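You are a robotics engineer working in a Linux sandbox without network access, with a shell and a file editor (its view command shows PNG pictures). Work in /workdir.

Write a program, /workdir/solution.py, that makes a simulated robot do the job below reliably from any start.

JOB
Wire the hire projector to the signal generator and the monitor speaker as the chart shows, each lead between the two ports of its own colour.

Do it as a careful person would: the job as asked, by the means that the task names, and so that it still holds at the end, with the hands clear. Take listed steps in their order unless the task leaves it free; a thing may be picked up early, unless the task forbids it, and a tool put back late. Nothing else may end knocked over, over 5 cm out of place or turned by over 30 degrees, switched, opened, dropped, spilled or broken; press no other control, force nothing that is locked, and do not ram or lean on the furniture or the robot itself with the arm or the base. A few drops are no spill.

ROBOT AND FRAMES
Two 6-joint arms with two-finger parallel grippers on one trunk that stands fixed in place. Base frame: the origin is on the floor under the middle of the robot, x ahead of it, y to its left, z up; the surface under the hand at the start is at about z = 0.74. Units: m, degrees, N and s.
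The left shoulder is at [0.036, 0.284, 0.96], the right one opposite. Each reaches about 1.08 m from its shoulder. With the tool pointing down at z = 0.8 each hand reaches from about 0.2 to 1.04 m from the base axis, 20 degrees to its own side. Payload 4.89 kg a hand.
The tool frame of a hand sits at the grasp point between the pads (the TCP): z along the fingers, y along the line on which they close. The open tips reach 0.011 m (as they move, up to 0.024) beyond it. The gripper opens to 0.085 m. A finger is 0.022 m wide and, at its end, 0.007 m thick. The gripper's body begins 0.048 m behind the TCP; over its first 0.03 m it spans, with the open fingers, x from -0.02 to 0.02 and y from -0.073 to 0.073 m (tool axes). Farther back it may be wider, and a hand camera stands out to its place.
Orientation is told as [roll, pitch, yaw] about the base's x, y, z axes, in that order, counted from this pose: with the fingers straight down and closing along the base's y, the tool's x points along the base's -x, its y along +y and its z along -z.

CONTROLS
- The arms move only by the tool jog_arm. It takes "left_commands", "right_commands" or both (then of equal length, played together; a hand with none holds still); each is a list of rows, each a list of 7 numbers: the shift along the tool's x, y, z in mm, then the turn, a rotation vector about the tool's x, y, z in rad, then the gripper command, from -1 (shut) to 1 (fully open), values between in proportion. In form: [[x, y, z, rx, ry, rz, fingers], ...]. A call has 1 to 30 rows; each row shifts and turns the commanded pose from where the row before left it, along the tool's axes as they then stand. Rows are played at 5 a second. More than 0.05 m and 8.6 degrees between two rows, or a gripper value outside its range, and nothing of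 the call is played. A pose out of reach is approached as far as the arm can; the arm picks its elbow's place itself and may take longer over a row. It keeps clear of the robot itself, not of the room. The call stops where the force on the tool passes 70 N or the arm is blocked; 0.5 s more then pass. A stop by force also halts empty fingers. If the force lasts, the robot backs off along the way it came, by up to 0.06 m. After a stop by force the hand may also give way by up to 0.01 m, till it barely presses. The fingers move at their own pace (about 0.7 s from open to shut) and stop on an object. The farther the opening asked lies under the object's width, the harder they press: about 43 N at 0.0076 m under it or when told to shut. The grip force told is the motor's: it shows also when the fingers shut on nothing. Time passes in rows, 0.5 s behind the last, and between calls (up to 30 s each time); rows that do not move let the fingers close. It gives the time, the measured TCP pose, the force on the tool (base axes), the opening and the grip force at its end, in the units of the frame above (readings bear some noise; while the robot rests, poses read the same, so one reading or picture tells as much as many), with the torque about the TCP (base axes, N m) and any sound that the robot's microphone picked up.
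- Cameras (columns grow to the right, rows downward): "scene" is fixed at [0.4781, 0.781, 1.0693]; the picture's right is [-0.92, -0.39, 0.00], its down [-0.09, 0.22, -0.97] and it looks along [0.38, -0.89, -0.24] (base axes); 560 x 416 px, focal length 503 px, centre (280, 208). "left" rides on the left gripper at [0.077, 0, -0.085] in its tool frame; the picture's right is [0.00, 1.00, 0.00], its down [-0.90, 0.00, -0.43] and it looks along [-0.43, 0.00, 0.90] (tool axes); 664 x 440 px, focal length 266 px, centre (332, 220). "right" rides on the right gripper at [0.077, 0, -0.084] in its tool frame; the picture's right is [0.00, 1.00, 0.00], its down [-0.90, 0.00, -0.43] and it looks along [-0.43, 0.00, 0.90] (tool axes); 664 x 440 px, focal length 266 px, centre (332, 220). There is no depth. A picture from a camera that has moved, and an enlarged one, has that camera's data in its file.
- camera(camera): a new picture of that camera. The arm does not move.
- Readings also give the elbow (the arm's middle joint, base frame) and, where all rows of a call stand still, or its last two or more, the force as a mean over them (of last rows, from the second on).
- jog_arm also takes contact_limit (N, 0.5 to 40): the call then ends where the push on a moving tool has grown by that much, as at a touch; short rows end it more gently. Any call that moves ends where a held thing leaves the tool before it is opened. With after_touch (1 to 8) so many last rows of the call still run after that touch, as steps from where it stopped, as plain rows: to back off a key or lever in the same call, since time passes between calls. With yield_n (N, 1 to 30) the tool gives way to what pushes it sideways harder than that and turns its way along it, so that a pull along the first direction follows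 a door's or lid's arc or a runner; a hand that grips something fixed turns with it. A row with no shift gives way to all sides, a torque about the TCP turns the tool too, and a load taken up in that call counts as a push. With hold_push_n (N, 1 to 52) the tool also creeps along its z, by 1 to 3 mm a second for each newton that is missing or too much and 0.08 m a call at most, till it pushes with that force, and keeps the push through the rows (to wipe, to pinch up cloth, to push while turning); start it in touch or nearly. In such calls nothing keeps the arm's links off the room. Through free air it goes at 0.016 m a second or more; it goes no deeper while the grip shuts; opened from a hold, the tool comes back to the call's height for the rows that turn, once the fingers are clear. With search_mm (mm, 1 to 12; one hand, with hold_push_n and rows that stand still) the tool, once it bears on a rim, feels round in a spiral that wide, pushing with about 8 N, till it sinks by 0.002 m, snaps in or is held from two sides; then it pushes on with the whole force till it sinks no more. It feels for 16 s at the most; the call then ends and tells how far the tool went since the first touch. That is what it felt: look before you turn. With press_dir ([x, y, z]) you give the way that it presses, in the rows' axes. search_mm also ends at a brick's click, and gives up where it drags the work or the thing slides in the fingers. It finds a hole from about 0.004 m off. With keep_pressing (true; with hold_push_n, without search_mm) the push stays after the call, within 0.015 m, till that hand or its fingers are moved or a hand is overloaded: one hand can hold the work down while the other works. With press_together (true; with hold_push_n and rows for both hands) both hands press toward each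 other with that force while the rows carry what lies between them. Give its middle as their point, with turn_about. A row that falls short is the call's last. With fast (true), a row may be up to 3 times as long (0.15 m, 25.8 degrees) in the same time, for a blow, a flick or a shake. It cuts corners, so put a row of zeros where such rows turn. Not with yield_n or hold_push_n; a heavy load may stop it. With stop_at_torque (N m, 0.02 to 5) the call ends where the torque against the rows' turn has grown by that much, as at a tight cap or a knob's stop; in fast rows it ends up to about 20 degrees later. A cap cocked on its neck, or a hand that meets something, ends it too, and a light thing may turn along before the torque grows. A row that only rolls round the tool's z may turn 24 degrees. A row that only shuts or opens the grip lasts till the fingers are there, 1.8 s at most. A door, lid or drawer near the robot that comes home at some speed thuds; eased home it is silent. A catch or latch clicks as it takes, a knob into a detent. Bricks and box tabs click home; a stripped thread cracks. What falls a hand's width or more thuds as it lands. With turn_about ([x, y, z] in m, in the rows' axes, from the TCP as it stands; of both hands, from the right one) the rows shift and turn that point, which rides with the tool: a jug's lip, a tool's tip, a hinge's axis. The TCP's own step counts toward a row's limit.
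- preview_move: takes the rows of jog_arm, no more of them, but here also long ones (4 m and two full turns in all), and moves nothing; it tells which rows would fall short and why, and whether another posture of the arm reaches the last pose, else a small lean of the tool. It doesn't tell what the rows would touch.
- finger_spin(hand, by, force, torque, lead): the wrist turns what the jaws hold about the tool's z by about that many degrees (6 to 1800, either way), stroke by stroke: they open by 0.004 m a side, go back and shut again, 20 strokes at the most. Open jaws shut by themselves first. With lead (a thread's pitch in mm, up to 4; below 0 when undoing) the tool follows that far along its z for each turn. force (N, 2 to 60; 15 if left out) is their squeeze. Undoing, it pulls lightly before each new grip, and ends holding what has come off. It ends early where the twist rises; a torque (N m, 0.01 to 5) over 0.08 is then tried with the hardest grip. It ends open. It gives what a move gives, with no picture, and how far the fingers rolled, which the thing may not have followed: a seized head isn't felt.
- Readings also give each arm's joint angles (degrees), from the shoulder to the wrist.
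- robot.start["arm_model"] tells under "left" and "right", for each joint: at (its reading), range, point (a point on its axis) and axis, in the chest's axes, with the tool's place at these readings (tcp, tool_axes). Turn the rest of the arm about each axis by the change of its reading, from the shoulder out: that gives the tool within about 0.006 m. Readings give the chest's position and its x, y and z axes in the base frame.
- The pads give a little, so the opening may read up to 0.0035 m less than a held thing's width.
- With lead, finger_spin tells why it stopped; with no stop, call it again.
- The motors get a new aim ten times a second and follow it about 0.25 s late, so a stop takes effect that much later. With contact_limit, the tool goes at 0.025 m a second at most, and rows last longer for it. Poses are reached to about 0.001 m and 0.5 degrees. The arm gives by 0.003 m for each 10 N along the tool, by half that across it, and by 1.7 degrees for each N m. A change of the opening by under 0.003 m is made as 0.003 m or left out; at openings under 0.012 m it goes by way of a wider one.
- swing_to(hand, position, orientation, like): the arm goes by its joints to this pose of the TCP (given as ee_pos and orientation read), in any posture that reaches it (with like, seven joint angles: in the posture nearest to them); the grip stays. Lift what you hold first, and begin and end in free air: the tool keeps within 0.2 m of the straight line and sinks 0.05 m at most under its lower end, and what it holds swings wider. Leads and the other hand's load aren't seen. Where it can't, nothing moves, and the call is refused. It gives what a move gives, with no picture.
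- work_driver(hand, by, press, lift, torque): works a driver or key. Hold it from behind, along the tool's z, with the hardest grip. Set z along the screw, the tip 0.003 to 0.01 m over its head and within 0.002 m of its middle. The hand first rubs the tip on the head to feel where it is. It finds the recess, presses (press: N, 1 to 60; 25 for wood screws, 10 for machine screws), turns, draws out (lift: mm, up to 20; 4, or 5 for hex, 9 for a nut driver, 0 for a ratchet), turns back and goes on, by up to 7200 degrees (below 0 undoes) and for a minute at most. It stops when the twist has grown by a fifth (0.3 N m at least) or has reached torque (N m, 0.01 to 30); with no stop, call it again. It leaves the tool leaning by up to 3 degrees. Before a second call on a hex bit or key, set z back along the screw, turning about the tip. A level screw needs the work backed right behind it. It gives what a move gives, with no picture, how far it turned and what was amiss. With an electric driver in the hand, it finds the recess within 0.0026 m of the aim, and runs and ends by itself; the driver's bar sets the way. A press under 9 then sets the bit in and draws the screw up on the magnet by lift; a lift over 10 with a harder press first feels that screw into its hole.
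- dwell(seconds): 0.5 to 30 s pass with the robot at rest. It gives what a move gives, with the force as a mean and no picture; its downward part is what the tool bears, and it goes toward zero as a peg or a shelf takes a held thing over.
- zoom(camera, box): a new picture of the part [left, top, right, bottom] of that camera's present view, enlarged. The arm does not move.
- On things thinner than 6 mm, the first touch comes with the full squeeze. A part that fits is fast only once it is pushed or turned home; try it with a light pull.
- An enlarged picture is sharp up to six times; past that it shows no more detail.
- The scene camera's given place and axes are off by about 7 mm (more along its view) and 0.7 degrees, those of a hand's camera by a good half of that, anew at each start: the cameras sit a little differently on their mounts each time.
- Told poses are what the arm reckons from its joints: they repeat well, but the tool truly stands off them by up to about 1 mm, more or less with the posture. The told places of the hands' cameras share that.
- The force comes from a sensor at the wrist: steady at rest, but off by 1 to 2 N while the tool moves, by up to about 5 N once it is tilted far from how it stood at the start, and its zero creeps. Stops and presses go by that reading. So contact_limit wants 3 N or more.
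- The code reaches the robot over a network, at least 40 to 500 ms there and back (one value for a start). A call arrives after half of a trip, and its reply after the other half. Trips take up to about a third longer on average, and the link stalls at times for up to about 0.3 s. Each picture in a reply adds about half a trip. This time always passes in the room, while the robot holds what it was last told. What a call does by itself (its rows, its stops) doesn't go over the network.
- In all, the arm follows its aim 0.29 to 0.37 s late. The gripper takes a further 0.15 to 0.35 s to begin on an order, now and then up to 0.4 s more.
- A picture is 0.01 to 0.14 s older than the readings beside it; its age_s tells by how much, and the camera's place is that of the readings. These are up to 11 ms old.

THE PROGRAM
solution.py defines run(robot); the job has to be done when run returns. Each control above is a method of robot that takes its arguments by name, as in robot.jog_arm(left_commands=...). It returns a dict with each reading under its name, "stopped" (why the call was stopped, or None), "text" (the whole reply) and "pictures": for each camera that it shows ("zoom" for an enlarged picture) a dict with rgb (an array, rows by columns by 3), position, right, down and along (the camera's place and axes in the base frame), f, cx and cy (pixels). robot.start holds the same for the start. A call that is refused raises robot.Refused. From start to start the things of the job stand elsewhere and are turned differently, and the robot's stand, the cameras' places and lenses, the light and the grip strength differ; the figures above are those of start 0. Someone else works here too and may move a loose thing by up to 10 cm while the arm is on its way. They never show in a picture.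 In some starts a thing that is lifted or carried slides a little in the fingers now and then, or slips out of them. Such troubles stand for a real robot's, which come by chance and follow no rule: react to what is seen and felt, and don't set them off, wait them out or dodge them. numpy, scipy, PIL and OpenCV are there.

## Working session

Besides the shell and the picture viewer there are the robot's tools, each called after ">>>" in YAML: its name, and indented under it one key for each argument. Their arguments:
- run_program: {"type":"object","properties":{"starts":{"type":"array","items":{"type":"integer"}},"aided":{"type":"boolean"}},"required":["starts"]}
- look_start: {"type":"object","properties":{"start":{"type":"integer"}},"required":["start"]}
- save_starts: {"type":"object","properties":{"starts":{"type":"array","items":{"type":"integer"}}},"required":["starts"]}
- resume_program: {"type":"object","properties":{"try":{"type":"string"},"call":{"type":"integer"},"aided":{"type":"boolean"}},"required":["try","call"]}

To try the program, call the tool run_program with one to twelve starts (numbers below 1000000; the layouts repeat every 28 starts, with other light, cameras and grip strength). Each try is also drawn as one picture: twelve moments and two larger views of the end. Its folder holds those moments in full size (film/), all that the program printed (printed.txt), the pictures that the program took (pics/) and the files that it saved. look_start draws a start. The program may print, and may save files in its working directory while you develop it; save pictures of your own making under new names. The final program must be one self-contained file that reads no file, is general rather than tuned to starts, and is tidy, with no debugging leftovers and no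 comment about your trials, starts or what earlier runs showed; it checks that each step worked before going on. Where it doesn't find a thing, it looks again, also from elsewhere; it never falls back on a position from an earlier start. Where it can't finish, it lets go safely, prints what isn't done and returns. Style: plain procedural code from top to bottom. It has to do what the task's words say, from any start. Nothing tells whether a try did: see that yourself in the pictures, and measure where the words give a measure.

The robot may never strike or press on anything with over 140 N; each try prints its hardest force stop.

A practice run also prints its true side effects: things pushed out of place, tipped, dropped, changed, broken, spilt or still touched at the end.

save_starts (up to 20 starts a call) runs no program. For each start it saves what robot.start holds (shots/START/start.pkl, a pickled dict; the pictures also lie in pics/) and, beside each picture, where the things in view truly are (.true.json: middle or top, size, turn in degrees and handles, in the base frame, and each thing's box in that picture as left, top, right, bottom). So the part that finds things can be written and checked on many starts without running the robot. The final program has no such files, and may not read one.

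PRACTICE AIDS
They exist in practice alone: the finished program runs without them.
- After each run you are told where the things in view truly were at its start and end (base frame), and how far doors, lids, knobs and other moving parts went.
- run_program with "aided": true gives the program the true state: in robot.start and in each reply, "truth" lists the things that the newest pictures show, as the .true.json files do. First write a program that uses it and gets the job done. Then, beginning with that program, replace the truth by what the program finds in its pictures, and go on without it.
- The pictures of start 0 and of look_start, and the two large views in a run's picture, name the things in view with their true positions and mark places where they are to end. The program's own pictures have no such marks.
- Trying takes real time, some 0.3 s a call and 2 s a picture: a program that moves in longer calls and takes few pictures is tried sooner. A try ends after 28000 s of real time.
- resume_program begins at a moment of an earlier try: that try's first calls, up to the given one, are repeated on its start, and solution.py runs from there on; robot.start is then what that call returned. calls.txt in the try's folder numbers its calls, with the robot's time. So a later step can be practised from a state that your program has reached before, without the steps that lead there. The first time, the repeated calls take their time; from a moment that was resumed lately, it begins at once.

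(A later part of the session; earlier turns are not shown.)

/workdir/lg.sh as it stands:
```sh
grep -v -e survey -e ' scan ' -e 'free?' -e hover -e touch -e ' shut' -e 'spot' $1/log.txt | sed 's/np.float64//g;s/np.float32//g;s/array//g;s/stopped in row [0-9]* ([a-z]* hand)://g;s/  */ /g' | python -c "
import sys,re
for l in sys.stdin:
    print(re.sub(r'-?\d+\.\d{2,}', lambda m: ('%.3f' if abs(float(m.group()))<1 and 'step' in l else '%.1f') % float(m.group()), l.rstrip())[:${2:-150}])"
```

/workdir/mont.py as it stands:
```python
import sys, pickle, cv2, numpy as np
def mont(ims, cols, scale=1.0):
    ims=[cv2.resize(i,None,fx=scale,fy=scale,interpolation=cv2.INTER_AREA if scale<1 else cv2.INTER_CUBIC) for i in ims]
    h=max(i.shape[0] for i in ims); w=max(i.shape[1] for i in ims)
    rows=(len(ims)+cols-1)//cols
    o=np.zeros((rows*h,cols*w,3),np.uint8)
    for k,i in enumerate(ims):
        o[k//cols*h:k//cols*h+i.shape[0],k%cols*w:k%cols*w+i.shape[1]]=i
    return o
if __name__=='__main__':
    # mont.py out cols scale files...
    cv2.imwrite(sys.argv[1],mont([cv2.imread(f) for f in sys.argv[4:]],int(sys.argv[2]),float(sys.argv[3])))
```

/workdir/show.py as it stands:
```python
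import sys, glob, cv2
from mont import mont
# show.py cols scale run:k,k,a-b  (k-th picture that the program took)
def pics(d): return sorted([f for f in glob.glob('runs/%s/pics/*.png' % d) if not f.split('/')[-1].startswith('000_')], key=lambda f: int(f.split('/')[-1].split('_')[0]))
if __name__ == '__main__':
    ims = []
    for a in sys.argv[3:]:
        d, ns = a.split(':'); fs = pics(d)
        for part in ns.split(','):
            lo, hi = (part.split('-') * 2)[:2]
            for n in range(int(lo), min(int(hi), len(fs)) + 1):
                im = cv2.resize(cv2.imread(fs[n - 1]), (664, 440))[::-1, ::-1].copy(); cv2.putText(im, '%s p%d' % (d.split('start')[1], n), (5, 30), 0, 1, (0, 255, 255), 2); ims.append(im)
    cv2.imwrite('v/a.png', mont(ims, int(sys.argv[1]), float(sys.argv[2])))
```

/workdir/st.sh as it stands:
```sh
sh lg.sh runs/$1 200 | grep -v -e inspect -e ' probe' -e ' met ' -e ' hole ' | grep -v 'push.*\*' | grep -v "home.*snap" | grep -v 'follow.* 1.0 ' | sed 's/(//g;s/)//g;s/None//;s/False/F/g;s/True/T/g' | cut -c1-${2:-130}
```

>>> run_program:
  starts: [83,87,60,73,74,75,81,58,61,62,63,64]

```text
start 83: the program ran to its end; ended at 826 s after 477 calls; force stops 0; side effects: none; picture: runs/025_start83/film.png
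truly, at the start (base frame, m): green lead middle [0.68, 0.111, 0.743]; green plug middle [0.798, 0.135, 0.746], turned -93.0 degrees; green plug middle [0.795, 0.075, 0.746], turned -93.0 degrees; blue lead middle [0.701, 0.302, 0.743]; blue plug middle [0.779, 0.393, 0.746], turned -55.0 degrees; blue plug middle [0.814, 0.344, 0.746], turned -55.0 degrees; red lead middle [0.691, -0.059, 0.743]; red plug middle [0.788, 0.012, 0.746], turned -68.0 degrees; red plug middle [0.81, -0.044, 0.746], turned -68.0 degrees; black lead middle [0.665, 0.207, 0.743]; black plug middle [0.779, 0.239, 0.746], turned -88.0 degrees; black plug middle [0.779, 0.179, 0.746], turned -90.0 degrees; white lead middle [0.67, -0.197, 0.743]; white plug middle [0.778, -0.144, 0.746], turned -78.0 degrees; white plug middle [0.79, -0.202, 0.746], turned -78.0 degrees; orange lead middle [0.643, -0.312, 0.743]
truly, at the end (base frame, m): green lead middle [0.766, 0.27, 0.764]; green plug middle [0.86, 0.392, 0.782], turned -87.0 degrees; green plug middle [0.868, 0.154, 0.782], turned -91.0 degrees; blue lead middle [0.767, 0.239, 0.762]; blue plug middle [0.861, 0.36, 0.782], turned -87.0 degrees; blue plug middle [0.868, 0.122, 0.782], turned -91.0 degrees; red lead middle [0.767, 0.207, 0.764]; red plug middle [0.863, 0.328, 0.782], turned -87.0 degrees; red plug middle [0.868, 0.09, 0.782], turned -91.0 degrees; black lead middle [0.769, 0.167, 0.761]; black plug middle [0.862, 0.288, 0.782], turned -87.0 degrees; black plug middle [0.866, 0.05, 0.782], turned -91.0 degrees; white lead middle [0.776, 0.108, 0.767]; white plug middle [0.867, 0.245, 0.782], turned -88.0 degrees; white plug middle [0.868, -0.026, 0.782], turned -91.0 degrees; orange lead middle [0.753, -0.134, 0.762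]
All six leads are plugged in at both ends.

start 87: the program ran to its end; ended at 911 s after 555 calls; force stops 0; side effects: none; picture: runs/025_start87/film.png
truly, at the start (base frame, m): green lead middle [0.69, -0.004, 0.744]; green plug middle [0.809, 0.009, 0.746], turned -94.0 degrees; green plug middle [0.8, -0.049, 0.746], turned -99.0 degrees; blue lead middle [0.659, 0.179, 0.743]; blue plug middle [0.76, 0.245, 0.746], turned -72.0 degrees; blue plug middle [0.779, 0.188, 0.746], turned -72.0 degrees; red lead middle [0.704, -0.184, 0.743]; red plug middle [0.815, -0.138, 0.746], turned -82.0 degrees; red plug middle [0.824, -0.197, 0.746], turned -82.0 degrees; black lead middle [0.672, 0.05, 0.744]; black plug middle [0.756, 0.134, 0.746], turned -62.0 degrees; black plug middle [0.785, 0.079, 0.746], turned -59.0 degrees; white lead middle [0.635, -0.28, 0.743]; white plug middle [0.742, -0.225, 0.746], turned -77.0 degrees; white plug middle [0.755, -0.283, 0.746], turned -77.0 degrees; orange lead middle [0.686, -0.36, 0.743]
truly, at the end (base frame, m): green lead middle [0.772, 0.123, 0.76]; green plug middle [0.868, 0.243, 0.782], turned -90.0 degrees; green plug middle [0.868, 0.004, 0.782], turned -90.0 degrees; blue lead middle [0.771, 0.092, 0.763]; blue plug middle [0.868, 0.211, 0.782], turned -89.0 degrees; blue plug middle [0.868, -0.028, 0.782], turned -90.0 degrees; red lead middle [0.77, 0.06, 0.765]; red plug middle [0.868, 0.179, 0.782], turned -89.0 degrees; red plug middle [0.868, -0.06, 0.782], turned -90.0 degrees; black lead middle [0.772, 0.02, 0.762]; black plug middle [0.866, 0.139, 0.782], turned -89.0 degrees; black plug middle [0.866, -0.1, 0.782], turned -91.0 degrees; white lead middle [0.778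, -0.04, 0.768]; white plug middle [0.869, 0.096, 0.782], turned -90.0 degrees; white plug middle [0.869, -0.176, 0.782], turned -91.0 degrees; orange lead middle [0.758, -0.286, 0.762]
Looking again, because the fingers came down on something beside the green lead
All six leads are plugged in at both ends.

start 60: the program ran to its end; ended at 1020 s after 573 calls; force stops 0; side effects: none; picture: runs/025_start60/film.png
truly, at the start (base frame, m): green lead middle [0.716, 0.019, 0.743]; green plug middle [0.822, 0.075, 0.746], turned -77.0 degrees; green plug middle [0.836, 0.017, 0.746], turned -77.0 degrees; blue lead middle [0.69, 0.249, 0.743]; blue plug middle [0.781, 0.327, 0.746], turned -64.0 degrees; blue plug middle [0.808, 0.273, 0.746], turned -64.0 degrees; red lead middle [0.67, -0.073, 0.743]; red plug middle [0.79, -0.07, 0.746], turned -103.0 degrees; red plug middle [0.777, -0.129, 0.746], turned -103.0 degrees; black lead middle [0.642, 0.038, 0.744]; black plug middle [0.719, 0.128, 0.746], turned -56.0 degrees; black plug middle [0.753, 0.078, 0.746], turned -54.0 degrees; white lead middle [0.697, -0.204, 0.743]; white plug middle [0.815, -0.225, 0.746], turned -115.0 degrees; white plug middle [0.789, -0.28, 0.746], turned -115.0 degrees; orange lead middle [0.849, -0.372, 0.743]
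truly, at the end (base frame, m): green lead middle [0.769, 0.173, 0.761]; green plug middle [0.862, 0.294, 0.782], turned -89.0 degrees; green plug middle [0.869, 0.054, 0.782], turned -91.0 degrees; blue lead middle [0.768, 0.141, 0.764]; blue plug middle [0.862, 0.262, 0.782], turned -89.0 degrees; blue plug middle [0.869, 0.022, 0.782], turned -91.0 degrees; red lead middle [0.768, 0.109, 0.764]; red plug middle [0.862, 0.23, 0.782], turned -89.0 degrees; red plug middle [0.869, -0.01, 0.782], turned -91.0 degrees; black lead middle [0.769, 0.069, 0.762]; black plug middle [0.86, 0.19, 0.782], turned -89.0 degrees; black plug middle [0.866, -0.051, 0.782], turned -91.0 degrees; white lead middle [0.776, 0.01, 0.767]; white plug middle [0.863, 0.147, 0.782], turned -90.0 degrees; white plug middle [0.869, -0.127, 0.782], turned -90.0 degrees; orange lead middle [0.763, -0.23, 0.773]
Looking again, because the fingers stand 0.0 mm apart on the orange lead
All six leads are plugged in at both ends.

start 73: the program ran to its end; ended at 896 s after 490 calls; force stops 0; side effects: none; picture: runs/025_start73/film.png
truly, at the start (base frame, m): green lead middle [0.688, -0.046, 0.743]; green plug middle [0.782, 0.028, 0.746], turned -66.0 degrees; green plug middle [0.806, -0.027, 0.746], turned -66.0 degrees; blue lead middle [0.68, 0.28, 0.743]; blue plug middle [0.786, 0.336, 0.746], turned -77.0 degrees; blue plug middle [0.8, 0.278, 0.746], turned -77.0 degrees; red lead middle [0.711, -0.148, 0.743]; red plug middle [0.819, -0.094, 0.746], turned -81.0 degrees; red plug middle [0.83, -0.153, 0.746], turned -77.0 degrees; black lead middle [0.68, 0.155, 0.743]; black plug middle [0.796, 0.174, 0.746], turned -96.0 degrees; black plug middle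 [0.79, 0.114, 0.746], turned -96.0 degrees; white lead middle [0.66, -0.172, 0.744]; white plug middle [0.782, -0.204, 0.746], turned -112.0 degrees; white plug middle [0.732, -0.265, 0.746], turned -127.0 degrees; orange lead middle [0.592, -0.334, 0.74]
truly, at the end (base frame, m): green lead middle [0.771, 0.175, 0.764]; green plug middle [0.869, 0.294, 0.782], turned -89.0 degrees; green plug middle [0.868, 0.054, 0.782], turned -91.0 degrees; blue lead middle [0.772, 0.143, 0.762]; blue plug middle [0.869, 0.262, 0.782], turned -90.0 degrees; blue plug middle [0.868, 0.022, 0.782], turned -91.0 degrees; red lead middle [0.771, 0.111, 0.764]; red plug middle [0.869, 0.23, 0.782], turned -90.0 degrees; red plug middle [0.868, -0.01, 0.782], turned -91.0 degrees; black lead middle [0.772, 0.07, 0.761]; black plug middle [0.866, 0.19, 0.782], turned -89.0 degrees; black plug middle [0.866, -0.05, 0.782], turned -91.0 degrees; white lead middle [0.779, 0.011, 0.768]; white plug middle [0.869, 0.147, 0.782], turned -90.0 degrees; white plug middle [0.868, -0.126, 0.782], turned -91.0 degrees; orange lead middle [0.752, -0.223, 0.763]
All six leads are plugged in at both ends.

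start 74: the program ran to its end; ended at 1070 s after 600 calls; force stops 0; side effects: none; picture: runs/025_start74/film.png
truly, at the start (base frame, m): green lead middle [0.693, 0.051, 0.743]; green plug middle [0.804, 0.094, 0.746], turned -84.0 degrees; green plug middle [0.813, 0.034, 0.746], turned -84.0 degrees; blue lead middle [0.632, 0.238, 0.743]; blue plug middle [0.751, 0.247, 0.746], turned -100.0 degrees; blue plug middle [0.741, 0.188, 0.746], turned -100.0 degrees; red lead middle [0.689, -0.075, 0.743]; red plug middle [0.808, -0.054, 0.746], turned -94.0 degrees; red plug middle [0.803, -0.114, 0.746], turned -94.0 degrees; black lead middle [0.621, 0.087, 0.744]; black plug middle [0.73, 0.131, 0.746], turned -83.0 degrees; black plug middle [0.738, 0.071, 0.746], turned -82.0 degrees; white lead middle [0.683, -0.216, 0.743]; white plug middle [0.781, -0.186, 0.746], turned -67.0 degrees; white plug middle [0.805, -0.242, 0.746], turned -67.0 degrees; orange lead middle [0.614, -0.265, 0.742]
truly, at the end (base frame, m): green lead middle [0.773, 0.224, 0.76]; green plug middle [0.869, 0.345, 0.782], turned -90.0 degrees; green plug middle [0.869, 0.104, 0.782], turned -91.0 degrees; blue lead middle [0.783, 0.18, 0.761]; blue plug middle [0.869, 0.313, 0.782], turned -90.0 degrees; blue plug middle [0.869, 0.072, 0.782], turned -90.0 degrees; red lead middle [0.771, 0.161, 0.763]; red plug middle [0.869, 0.281, 0.782], turned -90.0 degrees; red plug middle [0.869, 0.04, 0.782], turned -91.0 degrees; black lead middle [0.773, 0.125, 0.76]; black plug middle [0.866, 0.241, 0.782], turned -91.0 degrees; black plug middle [0.866, 0.001, 0.782], turned -92.0 degrees; white lead middle [0.781, 0.066, 0.768]; white plug middle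 [0.869, 0.198, 0.782], turned -91.0 degrees; white plug middle [0.868, -0.076, 0.782], turned -91.0 degrees; orange lead middle [0.756, -0.189, 0.762]
All six leads are plugged in at both ends.

start 75: the program ran to its end; ended at 1182 s after 635 calls; force stops 0; side effects: none; picture: runs/025_start75/film.png
truly, at the start (base frame, m): green lead middle [0.686, -0.049, 0.743]; green plug middle [0.8, -0.012, 0.746], turned -86.0 degrees; green plug middle [0.804, -0.072, 0.746], turned -86.0 degrees; blue lead middle [0.682, 0.223, 0.743]; blue plug middle [0.8, 0.249, 0.746], turned -92.0 degrees; blue plug middle [0.797, 0.189, 0.746], turned -92.0 degrees; red lead middle [0.686, -0.218, 0.743]; red plug middle [0.785, -0.15, 0.746], turned -67.0 degrees; red plug middle [0.807, -0.206, 0.746], turned -70.0 degrees; black lead middle [0.634, 0.061, 0.743]; black plug middle [0.741, 0.11, 0.746], turned -80.0 degrees; black plug middle [0.751, 0.051, 0.746], turned -80.0 degrees; white lead middle [0.698, -0.351, 0.745]; white plug middle [0.803, -0.296, 0.746], turned 121.0 degrees; white plug middle [0.807, -0.356, 0.746], turned 82.0 degrees; orange lead middle [0.791, -0.436, 0.743]
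truly, at the end (base frame, m): green lead middle [0.771, 0.124, 0.763]; green plug middle [0.868, 0.244, 0.782], turned -90.0 degrees; green plug middle [0.868, 0.004, 0.782], turned -91.0 degrees; blue lead middle [0.771, 0.093, 0.762]; blue plug middle [0.868, 0.212, 0.782], turned -89.0 degrees; blue plug middle [0.868, -0.028, 0.782], turned -90.0 degrees; red lead middle [0.77, 0.06, 0.764]; red plug middle [0.869, 0.18, 0.782], turned -89.0 degrees; red plug middle [0.868, -0.06, 0.782], turned -91.0 degrees; black lead middle [0.772, 0.02, 0.761]; black plug middle [0.866, 0.14, 0.782], turned -89.0 degrees; black plug middle [0.865, -0.1, 0.782], turned -91.0 degrees; white lead middle [0.778, -0.039, 0.767]; white plug middle [0.869, 0.097, 0.781], turned -90.0 degrees; white plug middle [0.868, -0.176, 0.782], turned -91.0 degrees; orange lead middle [0.754, -0.27, 0.763]
Looking again, because carrying the blue lead ended early: stopped in row 4 (left hand): the held thing left the tool; the commanded pose is now the measured one
Looking again, because carrying the red lead ended early: stopped in row 3 (right hand): the held thing left the tool; the commanded pose is now the measured one
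All six leads are plugged in at both ends.

start 81: the program crashed; ended at 2202 s after 1188 calls; force stops 0; side effects: none; picture: runs/025_start81/film.png
truly, at the start (base frame, m): green lead middle [0.678, 0.078, 0.743]; green plug middle [0.785, 0.133, 0.746], turned -78.0 degrees; green plug middle [0.798, 0.074, 0.746], turned -78.0 degrees; blue lead middle [0.698, 0.368, 0.745]; blue plug middle [0.797, 0.409, 0.746], turned 119.0 degrees; blue plug middle [0.817, 0.36, 0.746], turned 82.0 degrees; red lead middle [0.711, -0.027, 0.743]; red plug middle [0.83, -0.014, 0.746], turned -98.0 degrees; red plug middle [0.822, -0.073, 0.746], turned -98.0 degrees; black lead middle [0.703, 0.276, 0.745]; black plug middle [0.81, 0.225, 0.746], turned 70.0 degrees; black plug middle [0.765, 0.194, 0.746], turned 28.0 degrees; white lead middle [0.691, -0.141, 0.743]; white plug middle [0.81, -0.149, 0.746], turned -109.0 degrees; white plug middle [0.791, -0.206, 0.746], turned -109.0 degrees; orange lead middle [0.703, -0.362, 0.743]
truly, at the end (base frame, m): green lead middle [0.772, 0.266, 0.762]; green plug middle [0.86, 0.4, 0.782], turned -87.0 degrees; green plug middle [0.869, 0.154, 0.782], turned -90.0 degrees; blue lead middle [0.779, 0.243, 0.771]; blue plug middle [0.861, 0.368, 0.782], turned 94.0 degrees; blue plug middle [0.869, 0.122, 0.782], turned 90.0 degrees; red lead middle [0.767, 0.211, 0.774]; red plug middle [0.863, 0.336, 0.782], turned -87.0 degrees; red plug middle [0.869, 0.09, 0.782], turned -91.0 degrees; black lead middle [0.713, 0.114, 0.77]; black plug middle [0.724, 0.225, 0.757], turned -129.0 degrees; black plug middle [0.866, 0.05, 0.782], turned 90.0 degrees; white lead middle [0.778, 0.113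, 0.775]; white plug middle [0.867, 0.254, 0.782], turned -87.0 degrees; white plug middle [0.869, -0.026, 0.782], turned -90.0 degrees; orange lead middle [0.758, -0.138, 0.762]
Looking again, because carrying the green lead ended early: stopped in row 8 (left hand): the force on the tool changed by as much as was asked; the commanded pose now lies on the row's line, as far along as the tool got
Looking again, because carrying the white lead ended early: stopped in row 3 (right hand): the held thing left the tool; the commanded pose is now the measured one
too long

start 58: the program ran to its end; ended at 936 s after 517 calls; force stops 0; side effects: none; picture: runs/025_start58/film.png
truly, at the start (base frame, m): green lead middle [0.699, 0.063, 0.743]; green plug middle [0.816, 0.041, 0.746], turned -112.0 degrees; green plug middle [0.792, -0.015, 0.746], turned -117.0 degrees; blue lead middle [0.667, 0.33, 0.743]; blue plug middle [0.787, 0.323, 0.746], turned -108.0 degrees; blue plug middle [0.768, 0.266, 0.746], turned -108.0 degrees; red lead middle [0.695, -0.135, 0.744]; red plug middle [0.798, -0.072, 0.746], turned -70.0 degrees; red plug middle [0.813, -0.129, 0.746], turned -77.0 degrees; black lead middle [0.671, 0.157, 0.743]; black plug middle [0.785, 0.187, 0.746], turned -80.0 degrees; black plug middle [0.783, 0.135, 0.746], turned -88.0 degrees; white lead middle [0.705, -0.201, 0.743]; white plug middle [0.817, -0.248, 0.746], turned -125.0 degrees; white plug middle [0.779, -0.294, 0.746], turned -124.0 degrees; orange lead middle [0.693, -0.457, 0.743]
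truly, at the end (base frame, m): green lead middle [0.768, 0.167, 0.761]; green plug middle [0.865, 0.285, 0.782], turned -88.0 degrees; green plug middle [0.868, 0.054, 0.782], turned -91.0 degrees; blue lead middle [0.768, 0.138, 0.764]; blue plug middle [0.866, 0.253, 0.782], turned -89.0 degrees; blue plug middle [0.868, 0.022, 0.782], turned -90.0 degrees; red lead middle [0.767, 0.105, 0.765]; red plug middle [0.867, 0.221, 0.782], turned -89.0 degrees; red plug middle [0.868, -0.01, 0.782], turned -90.0 degrees; black lead middle [0.769, 0.065, 0.762]; black plug middle [0.865, 0.181, 0.782], turned -88.0 degrees; black plug middle [0.865, -0.05, 0.782], turned -91.0 degrees; white lead middle [0.776, 0.006, 0.768]; white plug middle [0.868, 0.138, 0.782], turned -89.0 degrees; white plug middle [0.868, -0.126, 0.782], turned -90.0 degrees; orange lead middle [0.756, -0.232, 0.762]
All six leads are plugged in at both ends.

start 61: the program ran to its end; ended at 1056 s after 608 calls; force stops 0; side effects: none; picture: runs/025_start61/film.png
truly, at the start (base frame, m): green lead middle [0.715, 0.01, 0.743]; green plug middle [0.835, 0.011, 0.746], turned -104.0 degrees; green plug middle [0.821, -0.047, 0.746], turned -104.0 degrees; blue lead middle [0.684, 0.279, 0.743]; blue plug middle [0.805, 0.28, 0.746], turned -104.0 degrees; blue plug middle [0.79, 0.222, 0.746], turned -104.0 degrees; red lead middle [0.697, -0.13, 0.743]; red plug middle [0.815, -0.111, 0.746], turned -95.0 degrees; red plug middle [0.81, -0.171, 0.746], turned -95.0 degrees; black lead middle [0.712, 0.117, 0.743]; black plug middle [0.828, 0.141, 0.746], turned -93.0 degrees; black plug middle [0.824, 0.081, 0.746], turned -93.0 degrees; white lead middle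 [0.663, -0.207, 0.743]; white plug middle [0.781, -0.228, 0.746], turned -114.0 degrees; white plug middle [0.756, -0.283, 0.746], turned -114.0 degrees; orange lead middle [0.687, -0.409, 0.743]
truly, at the end (base frame, m): green lead middle [0.772, 0.176, 0.763]; green plug middle [0.869, 0.298, 0.782], turned -90.0 degrees; green plug middle [0.868, 0.054, 0.782], turned -90.0 degrees; blue lead middle [0.772, 0.145, 0.762]; blue plug middle [0.868, 0.266, 0.782], turned -90.0 degrees; blue plug middle [0.868, 0.022, 0.782], turned -91.0 degrees; red lead middle [0.771, 0.113, 0.764]; red plug middle [0.868, 0.234, 0.782], turned -90.0 degrees; red plug middle [0.868, -0.01, 0.782], turned -91.0 degrees; black lead middle [0.772, 0.073, 0.761]; black plug middle [0.865, 0.194, 0.782], turned -90.0 degrees; black plug middle [0.865, -0.05, 0.782], turned -91.0 degrees; white lead middle [0.779, 0.013, 0.767]; white plug middle [0.867, 0.151, 0.782], turned -91.0 degrees; white plug middle [0.868, -0.126, 0.782], turned -90.0 degrees; orange lead middle [0.756, -0.239, 0.763]
Looking again, because carrying the green lead ended early: stopped in row 3 (left hand): the held thing left the tool; the commanded pose is now the measured one
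Looking again, because carrying the green lead ended early: stopped in row 4 (left hand): the held thing left the tool; the commanded pose is now the measured one
All six leads are plugged in at both ends.

start 62: the program ran to its end; ended at 838 s after 515 calls; force stops 0; side effects: none; picture: runs/025_start62/film.png
truly, at the start (base frame, m): green lead middle [0.663, -0.102, 0.744]; green plug middle [0.754, -0.026, 0.746], turned -67.0 degrees; green plug middle [0.781, -0.076, 0.746], turned -69.0 degrees; blue lead middle [0.711, 0.264, 0.743]; blue plug middle [0.831, 0.25, 0.746], turned -111.0 degrees; blue plug middle [0.809, 0.194, 0.746], turned -111.0 degrees; red lead middle [0.696, -0.123, 0.744]; red plug middle [0.814, -0.146, 0.746], turned -116.0 degrees; red plug middle [0.789, -0.2, 0.746], turned -117.0 degrees; black lead middle [0.689, 0.061, 0.743]; black plug middle [0.801, 0.098, 0.746], turned -87.0 degrees; black plug middle [0.804, 0.038, 0.746], turned -87.0 degrees; white lead middle [0.685, -0.289, 0.743]; white plug middle [0.798, -0.25, 0.746], turned -86.0 degrees; white plug middle [0.803, -0.31, 0.746], turned -86.0 degrees; orange lead middle [0.707, -0.388, 0.743]
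truly, at the end (base frame, m): green lead middle [0.772, 0.125, 0.763]; green plug middle [0.869, 0.245, 0.782], turned -90.0 degrees; green plug middle [0.868, 0.004, 0.782], turned -90.0 degrees; blue lead middle [0.77, 0.092, 0.762]; blue plug middle [0.865, 0.213, 0.782], turned -89.0 degrees; blue plug middle [0.868, -0.028, 0.782], turned -90.0 degrees; red lead middle [0.771, 0.061, 0.764]; red plug middle [0.869, 0.181, 0.782], turned -90.0 degrees; red plug middle [0.868, -0.061, 0.782], turned -90.0 degrees; black lead middle [0.772, 0.021, 0.761]; black plug middle [0.866, 0.141, 0.782], turned -90.0 degrees; black plug middle [0.866, -0.1, 0.782], turned -91.0 degrees; white lead middle [0.779, -0.039, 0.767]; white plug middle [0.868, 0.098, 0.782], turned -90.0 degrees; white plug middle [0.869, -0.176, 0.782], turned -90.0 degrees; orange lead middle [0.757, -0.287, 0.762]
Looking again, because carrying the orange lead ended early: stopped in row 2 (right hand): the held thing left the tool; the commanded pose is now the measured one
All six leads are plugged in at both ends.

start 63: the program ran to its end; ended at 890 s after 448 calls; force stops 0; side effects: none; picture: runs/025_start63/film.png
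truly, at the start (base frame, m): green lead middle [0.714, 0.025, 0.743]; green plug middle [0.829, 0.06, 0.746], turned -88.0 degrees; green plug middle [0.831, 0.0, 0.746], turned -88.0 degrees; blue lead middle [0.614, 0.253, 0.743]; blue plug middle [0.724, 0.303, 0.746], turned -80.0 degrees; blue plug middle [0.734, 0.245, 0.746], turned -81.0 degrees; red lead middle [0.693, -0.117, 0.743]; red plug middle [0.807, -0.084, 0.746], turned -93.0 degrees; red plug middle [0.812, -0.144, 0.746], turned -88.0 degrees; black lead middle [0.693, 0.203, 0.743]; black plug middle [0.8, 0.155, 0.746], turned -129.0 degrees; black plug middle [0.762, 0.108, 0.746], turned -129.0 degrees; white lead middle [0.621, -0.125, 0.744]; white plug middle [0.739, -0.114, 0.746], turned -96.0 degrees; white plug middle [0.733, -0.169, 0.746], turned -95.0 degrees; orange lead middle [0.66, -0.44, 0.743]
truly, at the end (base frame, m): green lead middle [0.772, 0.174, 0.761]; green plug middle [0.868, 0.294, 0.782], turned -89.0 degrees; green plug middle [0.868, 0.054, 0.782], turned -90.0 degrees; blue lead middle [0.771, 0.142, 0.764]; blue plug middle [0.868, 0.262, 0.782], turned -89.0 degrees; blue plug middle [0.868, 0.022, 0.782], turned -90.0 degrees; red lead middle [0.77, 0.107, 0.764]; red plug middle [0.868, 0.23, 0.782], turned -89.0 degrees; red plug middle [0.868, -0.01, 0.782], turned -91.0 degrees; black lead middle [0.772, 0.078, 0.762]; black plug middle [0.866, 0.191, 0.782], turned -90.0 degrees; black plug middle [0.865, -0.05, 0.782], turned -91.0 degrees; white lead middle [0.779, 0.011, 0.768]; white plug middle [0.868, 0.148, 0.782], turned -90.0 degrees; white plug middle [0.868, -0.126, 0.782], turned -91.0 degrees; orange lead middle [0.757, -0.238,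 0.762]
All six leads are plugged in at both ends.

start 64: the program ran to its end; ended at 882 s after 476 calls; force stops 0; side effects: none; picture: runs/025_start64/film.png
truly, at the start (base frame, m): green lead middle [0.695, -0.091, 0.743]; green plug middle [0.797, -0.027, 0.746], turned -73.0 degrees; green plug middle [0.815, -0.085, 0.746], turned -73.0 degrees; blue lead middle [0.645, 0.149, 0.743]; blue plug middle [0.752, 0.205, 0.746], turned -76.0 degrees; blue plug middle [0.766, 0.147, 0.746], turned -76.0 degrees; red lead middle [0.711, -0.177, 0.743]; red plug middle [0.829, -0.157, 0.746], turned -95.0 degrees; red plug middle [0.824, -0.217, 0.746], turned -95.0 degrees; black lead middle [0.698, 0.053, 0.743]; black plug middle [0.809, 0.092, 0.746], turned -85.0 degrees; black plug middle [0.814, 0.032, 0.746], turned -85.0 degrees; white lead middle [0.637, -0.281, 0.744]; white plug middle [0.752, -0.237, 0.746], turned -81.0 degrees; white plug middle [0.754, -0.299, 0.746], turned -87.0 degrees; orange lead middle [0.677, -0.363, 0.743]
truly, at the end (base frame, m): green lead middle [0.766, 0.122, 0.764]; green plug middle [0.858, 0.245, 0.782], turned -87.0 degrees; green plug middle [0.869, 0.005, 0.782], turned -91.0 degrees; blue lead middle [0.767, 0.09, 0.761]; blue plug middle [0.859, 0.213, 0.782], turned -87.0 degrees; blue plug middle [0.869, -0.027, 0.782], turned -91.0 degrees; red lead middle [0.766, 0.059, 0.765]; red plug middle [0.861, 0.182, 0.782], turned -87.0 degrees; red plug middle [0.869, -0.059, 0.782], turned -91.0 degrees; black lead middle [0.768, 0.02, 0.762]; black plug middle [0.86, 0.141, 0.782], turned -87.0 degrees; black plug middle [0.866, -0.099, 0.782], turned -91.0 degrees; white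 lead middle [0.776, -0.04, 0.768]; white plug middle [0.864, 0.099, 0.782], turned -88.0 degrees; white plug middle [0.868, -0.175, 0.782], turned -91.0 degrees; orange lead middle [0.758, -0.285, 0.762]
All six leads are plugged in at both ends.
```

```bash
cd /workdir; echo == 62; grep -n -B9 -A6 'home blue generator' runs/025_start62/log.txt | cut -c1-230; grep 'inspect generator' runs/025_start62/log.txt | cut -c1-130; echo == 60; sh st.sh 025_start60 170 | grep -A30 -m1 orange
```

```text
== 62
44-[228 p39] step blue None 0 (array([0.828 , 0.2496, 0.0273]), 'generator', True) ('left', 0.012, 0.007997038133351213, False, 0)
45-[230 p40]    hover 0.8078 [ 2.384  -0.3681] -0.113
46-[234 p40]    touch [0.6588 0.5637 0.3026]
47-[236 p40]    shut 12.3 33.2 766.7
48-[242 p41]    hole [ 0.7536 -0.2314  0.    ] aim 0.02138
49-[246 p41]    met [-9.7096 -0.0545 -0.5   ] [ 2.2 -0.2 -0.8]
50-[248 p41]    probe True [-0.5  0.4  0.1]
51-[255 p41]    push 0.0^0.0:-0,-0,-0 0.3^0.1:6,0,1 1.2^0.0:8,1,2 3.7^-0.3:7,1,-0 4.4^-0.1:11,0,1 5.2^0.0:15,1,1 5.7^-0.2:18,0,1 8.2^1.4:20,0,3 [-20.2   0.3   2.9]
52-[258 p41]    probe True [ 0.   0.2 -0.1]
53:[260 p41]    home blue generator left set() [-2.3096 -0.0545  1.2   ] [  0.2 -15.1  -0.1]
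54-[262 p41]       at [-44.2097   0.1966  -0.9   ]
55-[263 p41]       at [-44.0097   0.3966  -1.6   ]
56-[264 p41]       at [-44.0097   0.2966  -1.6   ]
57-[266 p41]    behind [-33.4097  -0.0034  -1.8   ] 8.7
58-[271 p41] STOP stopped in row 1 (left hand): the held thing left the tool; the commanded pose is now the measured one
59-[272 p41]    push 0.0^0.0:2,-0,-0 0.3^0.1:7,0,0 0.8^0.3:11,1,2 1.0^0.4:16,-0,1 1.8^0.3:21,1,1 [-2.8  1.2  1. ]
[717 p78] inspect generator green 1 [2 2 2 2 3 4 5 5 6 8 9 9 9 9 9 9 9 9 1 0 0 0 0 0 0 0 0 0 0 0 0]
[717 p78] inspect generator blue 1 [3 3 4 5 5 6 7 9 9 9 9 9 9 9 9 9 9 9 0 0 0 0 0 0 0 0 0 0 0 0 0]
[717 p78] inspect generator red 1 [3 3 3 3 3 4 5 5 6 9 9 9 9 9 9 9 9 9 0 0 0 0 0 0 0 0 0 0 0 0 0]
[717 p78] inspect generator black 0.9967 [1 1 1 1 2 3 3 4 4 8 9 9 9 9 9 9 9 9 0 0 0 0 0 0 0 0 0 0 0 0 0]
[717 p78] inspect generator white 1 [3 3 3 3 4 5 6 6 8 9 9 9 9 9 9 9 9 9 8 0 0 0 0 0 0 0 0 0 0 0 0]
[820 p90] inspect generator green 1 [2 2 2 2 3 4 4 5 6 8 9 9 9 9 9 9 9 9 8 0 0 0 0 0 0 0 0 0 0 0 0]
[820 p90] inspect generator blue 1 [3 3 4 5 5 6 7 9 9 9 9 9 9 9 9 9 9 9 2 0 0 0 0 0 0 0 0 0 0 0 0]
[820 p90] inspect generator red 1 [3 3 3 3 3 4 5 5 6 8 9 9 9 9 9 9 9 9 9 0 0 0 0 0 0 0 0 0 0 0 0]
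[820 p90] inspect generator black 1 [1 1 2 1 2 3 3 4 4 7 9 9 9 9 9 9 9 9 4 0 0 0 0 0 0 0 0 0 0 0 0]
[820 p90] inspect generator white 1 [3 4 4 3 4 5 6 6 8 9 9 9 9 9 9 9 9 9 0 0 0 0 0 0 0 0 0 0 0 0 0]
== 60
[826 p86] step orange  0 [ 0.958 , -0.413 , -0.585], 'projector', F 'right', 0.004, 0.165, F, 0
[861 p89] top? 11.6
[861 p89] step orange  0 [ 0.793, -0.411 , -0.337], 'projector', F 'right', 0.012, 0, F, 0.004
[875 p91] TROUBLE the fingers stand 0.0 mm apart on the orange lead
[904 p98] step orange  0 [ 0.778, -0.373, 0.142], 'projector', T 'right', 0.012, 0.008, F, 0
[952 p101] step orange  0 [ 0.800, -0.399, -0.910], 'speaker', T 'right', 0.012, 0.011, F, 0
```

```bash
cd /workdir; sh st.sh 025_start81 150 | head -120
```

```text
[33 p11] REACH ['right hand out of reach, approached as far as the arm can: row 6 row 6: joint 3 at its end 1 is at the shoulder; short by 0.0 m and 6
[35 p11] SHORT [-0.0 -0.0 -0.0] time_s: 35.1
left_ee_pos: [0.6, 0.5, 1.0]
left_orientation: [-0.1, 0.1, 0.1]
left_force: [-1.4, -1.0, 0.7]
left_wrist_torque: [0.1, -0.2, 0.0]
left_finger_gap: 0.1
left_gripper_force: 0.1
left_joint angles: [-25.0, 0.0, 0.0, 105.0, 104.9, 89.9, -24.9]
left_elbow: [0.1, 0.4, 1.4]
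right_ee_pos: [0.9, 0.0, 0.9]
right_orientation: [-0.1, -3.4, 5.3]
right_force: [0.0, 0.0, -0.1]
right_wrist_torque: [0.0, -0.0, 0.0]
right_finger_gap: 0.1
right_gripper_force: 0.0
right_joint angles: [22.1, 76.3, 0.0, 4.3, 83.8, 91.1, 16.8]
right_elbow: [0.4, -0.3, 1.1]
right hand out of reach, approached as far as the arm can: row 6 row 6: joint 3 at its end 1 is at the shoulder; short by 0.0 m and 6.0 degrees
right joints allow a turn about the tool's z of: [150.0, -190.0]
chest position: [0.0, -0.0, 1.0]
chest axes: [[1.0, 0.0, 0.0], [0.0, 1.0, 0.0], [0.0, 0.0, 1.0]]
[66 p21] step green black 0 [0.782, 0.133, 0.219], 'generator', F 'left', 0.012, 0.008, F, 0
[98 p25] step green black 0 [0.784, 0.075, 0.234], 'projector', T 'left', 0.012, 0.008, F, 0
[141 p28] step black  0 [ 0.765, 0.196, -1.1], 'projector', T 'left', 0.021, 0.008, F, 0
[187 p31] step black  0 [0.829 , 0.193, 1.0], 'generator', T 'left', 0.004, 0.125, F, 0
[291 p51] step blue  0 [ 0.814, 0.362, -0.129], 'projector', F 'left', 0.012, 0.008, F, 0
[328 p55] top? 0
[328 p55] step green black 0 [0.691, 0.116, 0.737], 'generator', F 'left', 0.004, 0.050, F, 0
[352 p56] TROUBLE carrying the green lead ended early: the force on the tool changed by as much as was asked; the commanded pose now lies on the row's
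[446 p77] top? 0
[446 p77] step green black 0 [0.713, 0.182, 0.184], 'generator', F 'left', 0.004, 0.055, F, 0
[501 p83] top? 0
[501 p83] step black  0 [ 0.810, 0.169, -0.083], 'generator', T 'left', 0.004, 0.040, F, 0
[529 p85] HEARD jog_arm ['heard: thud']
[599 p102] top? 0
[599 p102] step black  0 [0.782, 0.154, 0.286], 'generator', T 'left', 0.004, 0.070, F, 0
[625 p103] HEARD jog_arm ['heard: thud']
[630 p105] top? 0
[630 p105] step black  0 [0.754 , 0.093, 0.562], 'generator', T 'left', 0.004, 0.040, F, 0
[736 p124] step blue  0 [0.777, 0.397, 0.522], 'generator', T 'left', 0.012, 0.008, F, 0
[846 p143] step blue  0 [ 0.670, 0.206, -1.8], 'projector', T 'left', 0.012, 0.008, F, 0
[889 p145] search [ 7.2 -0.2 -3.4 ] [ 0.2 -1. 1.2] [ 0.8 -11.3 -1.3] {'thud'}
[901 p145] push 0.0^0.0:-0,-0,3 0.0^0.1:6,2,3 0.1^0.2:10,0,3 0.3^0.4:19,1,3 1.0^0.4:22,1,3 2.0^0.6:24,0,1 3.0^0.7:28,1,1 [-28.1 1.2 1.1]
[906 p145] home blue projector left {'thud'} [-0.5 -0.1 -2.8 ] [ -0.1 -14.7 0. ]
[909 p145] at [-44.3 -0.2 0. ]
[910 p145] at [-44.2 -0.1 -1.4 ]
[912 p145] at [-44.3 -0.0 -1.4 ]
[915 p145] behind [-27.3 0.3 -1.6 ] 8
[1001 p162] step green  0 [0.662, 0.264, 0.208 ], 'generator', T 'left', 0.012, 0.008, F, 0
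[1116 p181] step red  0 [ 0.827, -0.012 , -0.087], 'generator', F 'left', 0.012, 0.008, F, 0
[1221 p201] step red  0 [ 0.819, -0.071, -0.147], 'projector', T 'left', 0.012, 0.008, F, 0
[1334 p220] step red  0 [0.682, 0.143, 1.3], 'generator', T 'left', 0.012, 0.008, F, 0
[1454 p239] step white  0 [ 0.808, -0.148, -0.319], 'generator', F 'right', 0.012, 0.008, F, 0
[1560 p259] step white  0 [ 0.787, -0.204, -0.301], 'projector', T 'right', 0.012, 0.008, F, 0
[1570 p260] STOP the held thing left the tool; the commanded pose is now the measured one
[1573 p260] TROUBLE carrying the white lead ended early: the held thing left the tool; the commanded pose is now the measured one
[1669 p282] step white  0 [ 0.788 , -0.201, -0.253], 'projector', T 'right', 0.012, 0.008, F, 0
[1776 p301] step white  0 [0.671, 0.029, 1.4], 'generator', T 'left', 0.012, 0.008, F, 0
[1895 p320] step orange  0 [ 0.800, -0.295, 0.355], 'projector', F 'right', 0.012, 0.008, F, 0
[1992 p340] step orange  0 [ 0.820, -0.349, 0.000], 'speaker', T 'right', 0.012, 0.011, F, 0
[2103 p359] step orange  0 [ 0.674 , -0.144, 1.3], 'projector', T 'right', 0.012, 0.008, F, 0
```

```bash
cd /workdir; sed -n 57,68p runs/025_start62/log.txt | cut -c1-230; echo; grep -A16 'step orange.*0.778' runs/025_start60/log.txt | cut -c1-200;  grep -A22 "step orange.*speaker" runs/025_start60/log.txt | cut -c1-200; python show.py 3 0.8 025_start62:41,42,90 025_start60:101-110
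```

```text
[266 p41]    behind [-33.4097  -0.0034  -1.8   ] 8.7
[271 p41] STOP stopped in row 1 (left hand): the held thing left the tool; the commanded pose is now the measured one
[272 p41]    push 0.0^0.0:2,-0,-0 0.3^0.1:7,0,0 0.8^0.3:11,1,2 1.0^0.4:16,-0,1 1.8^0.3:21,1,1 [-2.8  1.2  1. ]
[280 p41]    pull True [-9.4098 -0.0138  0.    ] [-9.4097  0.2966  1.    ] [-0.3  0.8  1.7]
[286 p42]    free? blue [ 0.6749  0.0535 -1.3173] 0 0.04223
[286 p42] step blue None 0 (array([ 0.6749,  0.0535, -1.3173]), 'projector', True) ('left', 0.012, 0.007997038133351213, False, 0)
[290 p43]    hover 0.8163 [ 2.7078 -0.6037] 0.1052
[294 p43]    touch [0.1777 0.1404 0.4026]
[297 p43]    shut 12.3 32.8 767
[308 p44]    hole [5.0497 1.5116 0.    ] aim -0.009272
[311 p44]    met [-11.2936  -0.0943  -0.8   ] [ 0.7 -1.4  0.2]
[313 p44]    probe True [-1.2  0.1  0.4]

[904 p98] step orange None 0 (array([ 0.7783, -0.3733,  0.1419]), 'projector', True) ('right', 0.012, 0.007997038133351213, False, 0)
[907 p99]    hover 0.8179 [ 1.803 -0.211] -0.134
[911 p99]    touch [ 0.266  -0.2235  0.4026]
[914 p99]    shut 12.5 39.5 766.8
[927 p100]    hole [-0.0331  0.3764  0.    ] aim 0.3414
[932 p100]    met [-8.3242 -0.2203 -0.    ] [ 1.3  0.7 -0.4]
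[933 p100]    probe True [-0.5  0.3 -0.1]
[945 p100]    push 0.0^0.0:1,-1,-0 0.6^0.2:5,-0,1 2.6^-0.1:6,-1,-0 4.2^0.0:7,0,1 5.1^0.0:11,-2,1 5.8^-0.6:13,-1,1 6.6^-0.5:18,-1,0 8.3^-1.0:20,-1,-1 11.0^-1.8:16,0,-2 13.2^-1.6:17,-1,-2* [-19.2  -0.9 
[946 p100]    home orange projector right {'snap'} [ 5.0758 -0.5203 -2.3   ] [  0.  -14.3  -0.2]
[952 p101]    free? orange [ 0.8002 -0.3994 -0.9096] 0 0
[952 p101] step orange None 0 (array([ 0.8002, -0.3994, -0.9096]), 'speaker', True) ('right', 0.012, 0.011118291372364851, False, 0)
[956 p102]    hover 0.7882 [1.8053 0.4726] 0.0252
[960 p102]    touch [ 0.1855 -0.0739  0.3279]
[963 p102]    shut 12.5 39.8 767.3
[971 p103]    hole [-0.0371 -0.0992  0.    ] aim 0.02478
[976 p103]    met [-5.7214  0.7157 -0.6   ] [ 3.7  0.1 -0.6]
[978 p103]    probe True [0.  0.4 0.4]
[952 p101] step orange None 0 (array([ 0.8002, -0.3994, -0.9096]), 'speaker', True) ('right', 0.012, 0.011118291372364851, False, 0)
[956 p102]    hover 0.7882 [1.8053 0.4726] 0.0252
[960 p102]    touch [ 0.1855 -0.0739  0.3279]
[963 p102]    shut 12.5 39.8 767.3
[971 p103]    hole [-0.0371 -0.0992  0.    ] aim 0.02478
[976 p103]    met [-5.7214  0.7157 -0.6   ] [ 3.7  0.1 -0.6]
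[978 p103]    probe True [0.  0.4 0.4]
[988 p103]    push 0.0^0.0:-4,-0,-1 0.0^0.1:-0,0,-0 1.3^-0.2:4,-0,2 2.3^-0.2:6,-0,1 3.4^-0.3:9,-0,0 4.5^-0.1:13,1,-0 6.3^0.0:13,-0,1 8.7^-0.1:13,1,-0* [-18.6  -1.3   0.8]
[988 p103]    home orange speaker right {'snap'} [ 2.6786  0.7157 -0.5   ] [ -0.2 -23.7  -0.2]
[998 p104] follow generator 0.9669 [-0. -0.  0.] 0
[1000 p105] inspect generator green 0.9818 [3 2 3 3 3 4 5 6 6 9 9 9 9 9 9 9 9 9 0 0 0 0 0 0 0 0 0 0 0 0 0]
[1000 p105] inspect generator blue 0.9982 [3 3 3 3 4 5 5 6 7 9 9 9 9 9 9 9 9 9 5 0 0 0 0 0 0 0 0 0 0 0 0]
[1000 p105] inspect generator red 0.9655 [3 3 3 3 3 4 5 6 7 9 9 9 9 9 9 9 9 9 0 0 0 0 0 0 0 0 0 0 0 0 0]
[1000 p105] inspect generator black 0.9554 [1 1 1 1 2 3 3 4 5 8 9 9 9 9 9 9 9 9 0 0 0 0 0 0 0 0 0 0 0 0 0]
[1000 p105] inspect generator white 1 [3 3 3 3 4 5 6 6 7 9 9 9 9 9 9 9 9 9 3 0 0 0 0 0 0 0 0 0 0 0 0]
[1008 p106] follow projector 0.9616 [ 0.7 -0.7  0. ] 0
[1011 p107] inspect projector green 0.8714 [3 3 3 3 3 3 4 5 6 7 9 9 9 9 9 9 9 5 0 0 0 0 0 0 0 0 0 0 0 0 0]
[1011 p107] inspect projector blue 0.8666 [3 3 3 3 3 4 5 5 6 7 9 9 9 9 9 9 9 5 0 0 0 0 0 0 0 0 0 0 0 0 0]
[1011 p107] inspect projector red 0.8618 [3 3 3 3 3 4 4 5 6 7 9 9 9 9 9 9 9 4 0 0 0 0 0 0 0 0 0 0 0 0 0]
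[1011 p107] inspect projector black 0.8558 [1 2 2 2 1 2 3 4 4 5 9 9 9 9 9 9 9 4 0 0 0 0 0 0 0 0 0 0 0 0 0]
[1011 p107] inspect projector white 0.9352 [3 3 3 3 3 4 5 6 6 8 9 9 9 9 9 9 9 9 0 0 0 0 0 0 0 0 0 0 0 0 0]
[1011 p107] inspect projector orange 0.9295 [3 3 3 3 3 4 5 6 6 8 9 9 9 9 9 9 9 9 0 0 0 0 0 0 0 0 0 0 0 0 0]
[1014 p108] follow speaker 0.9691 [ 0.7 -0.7  0. ] 0
```

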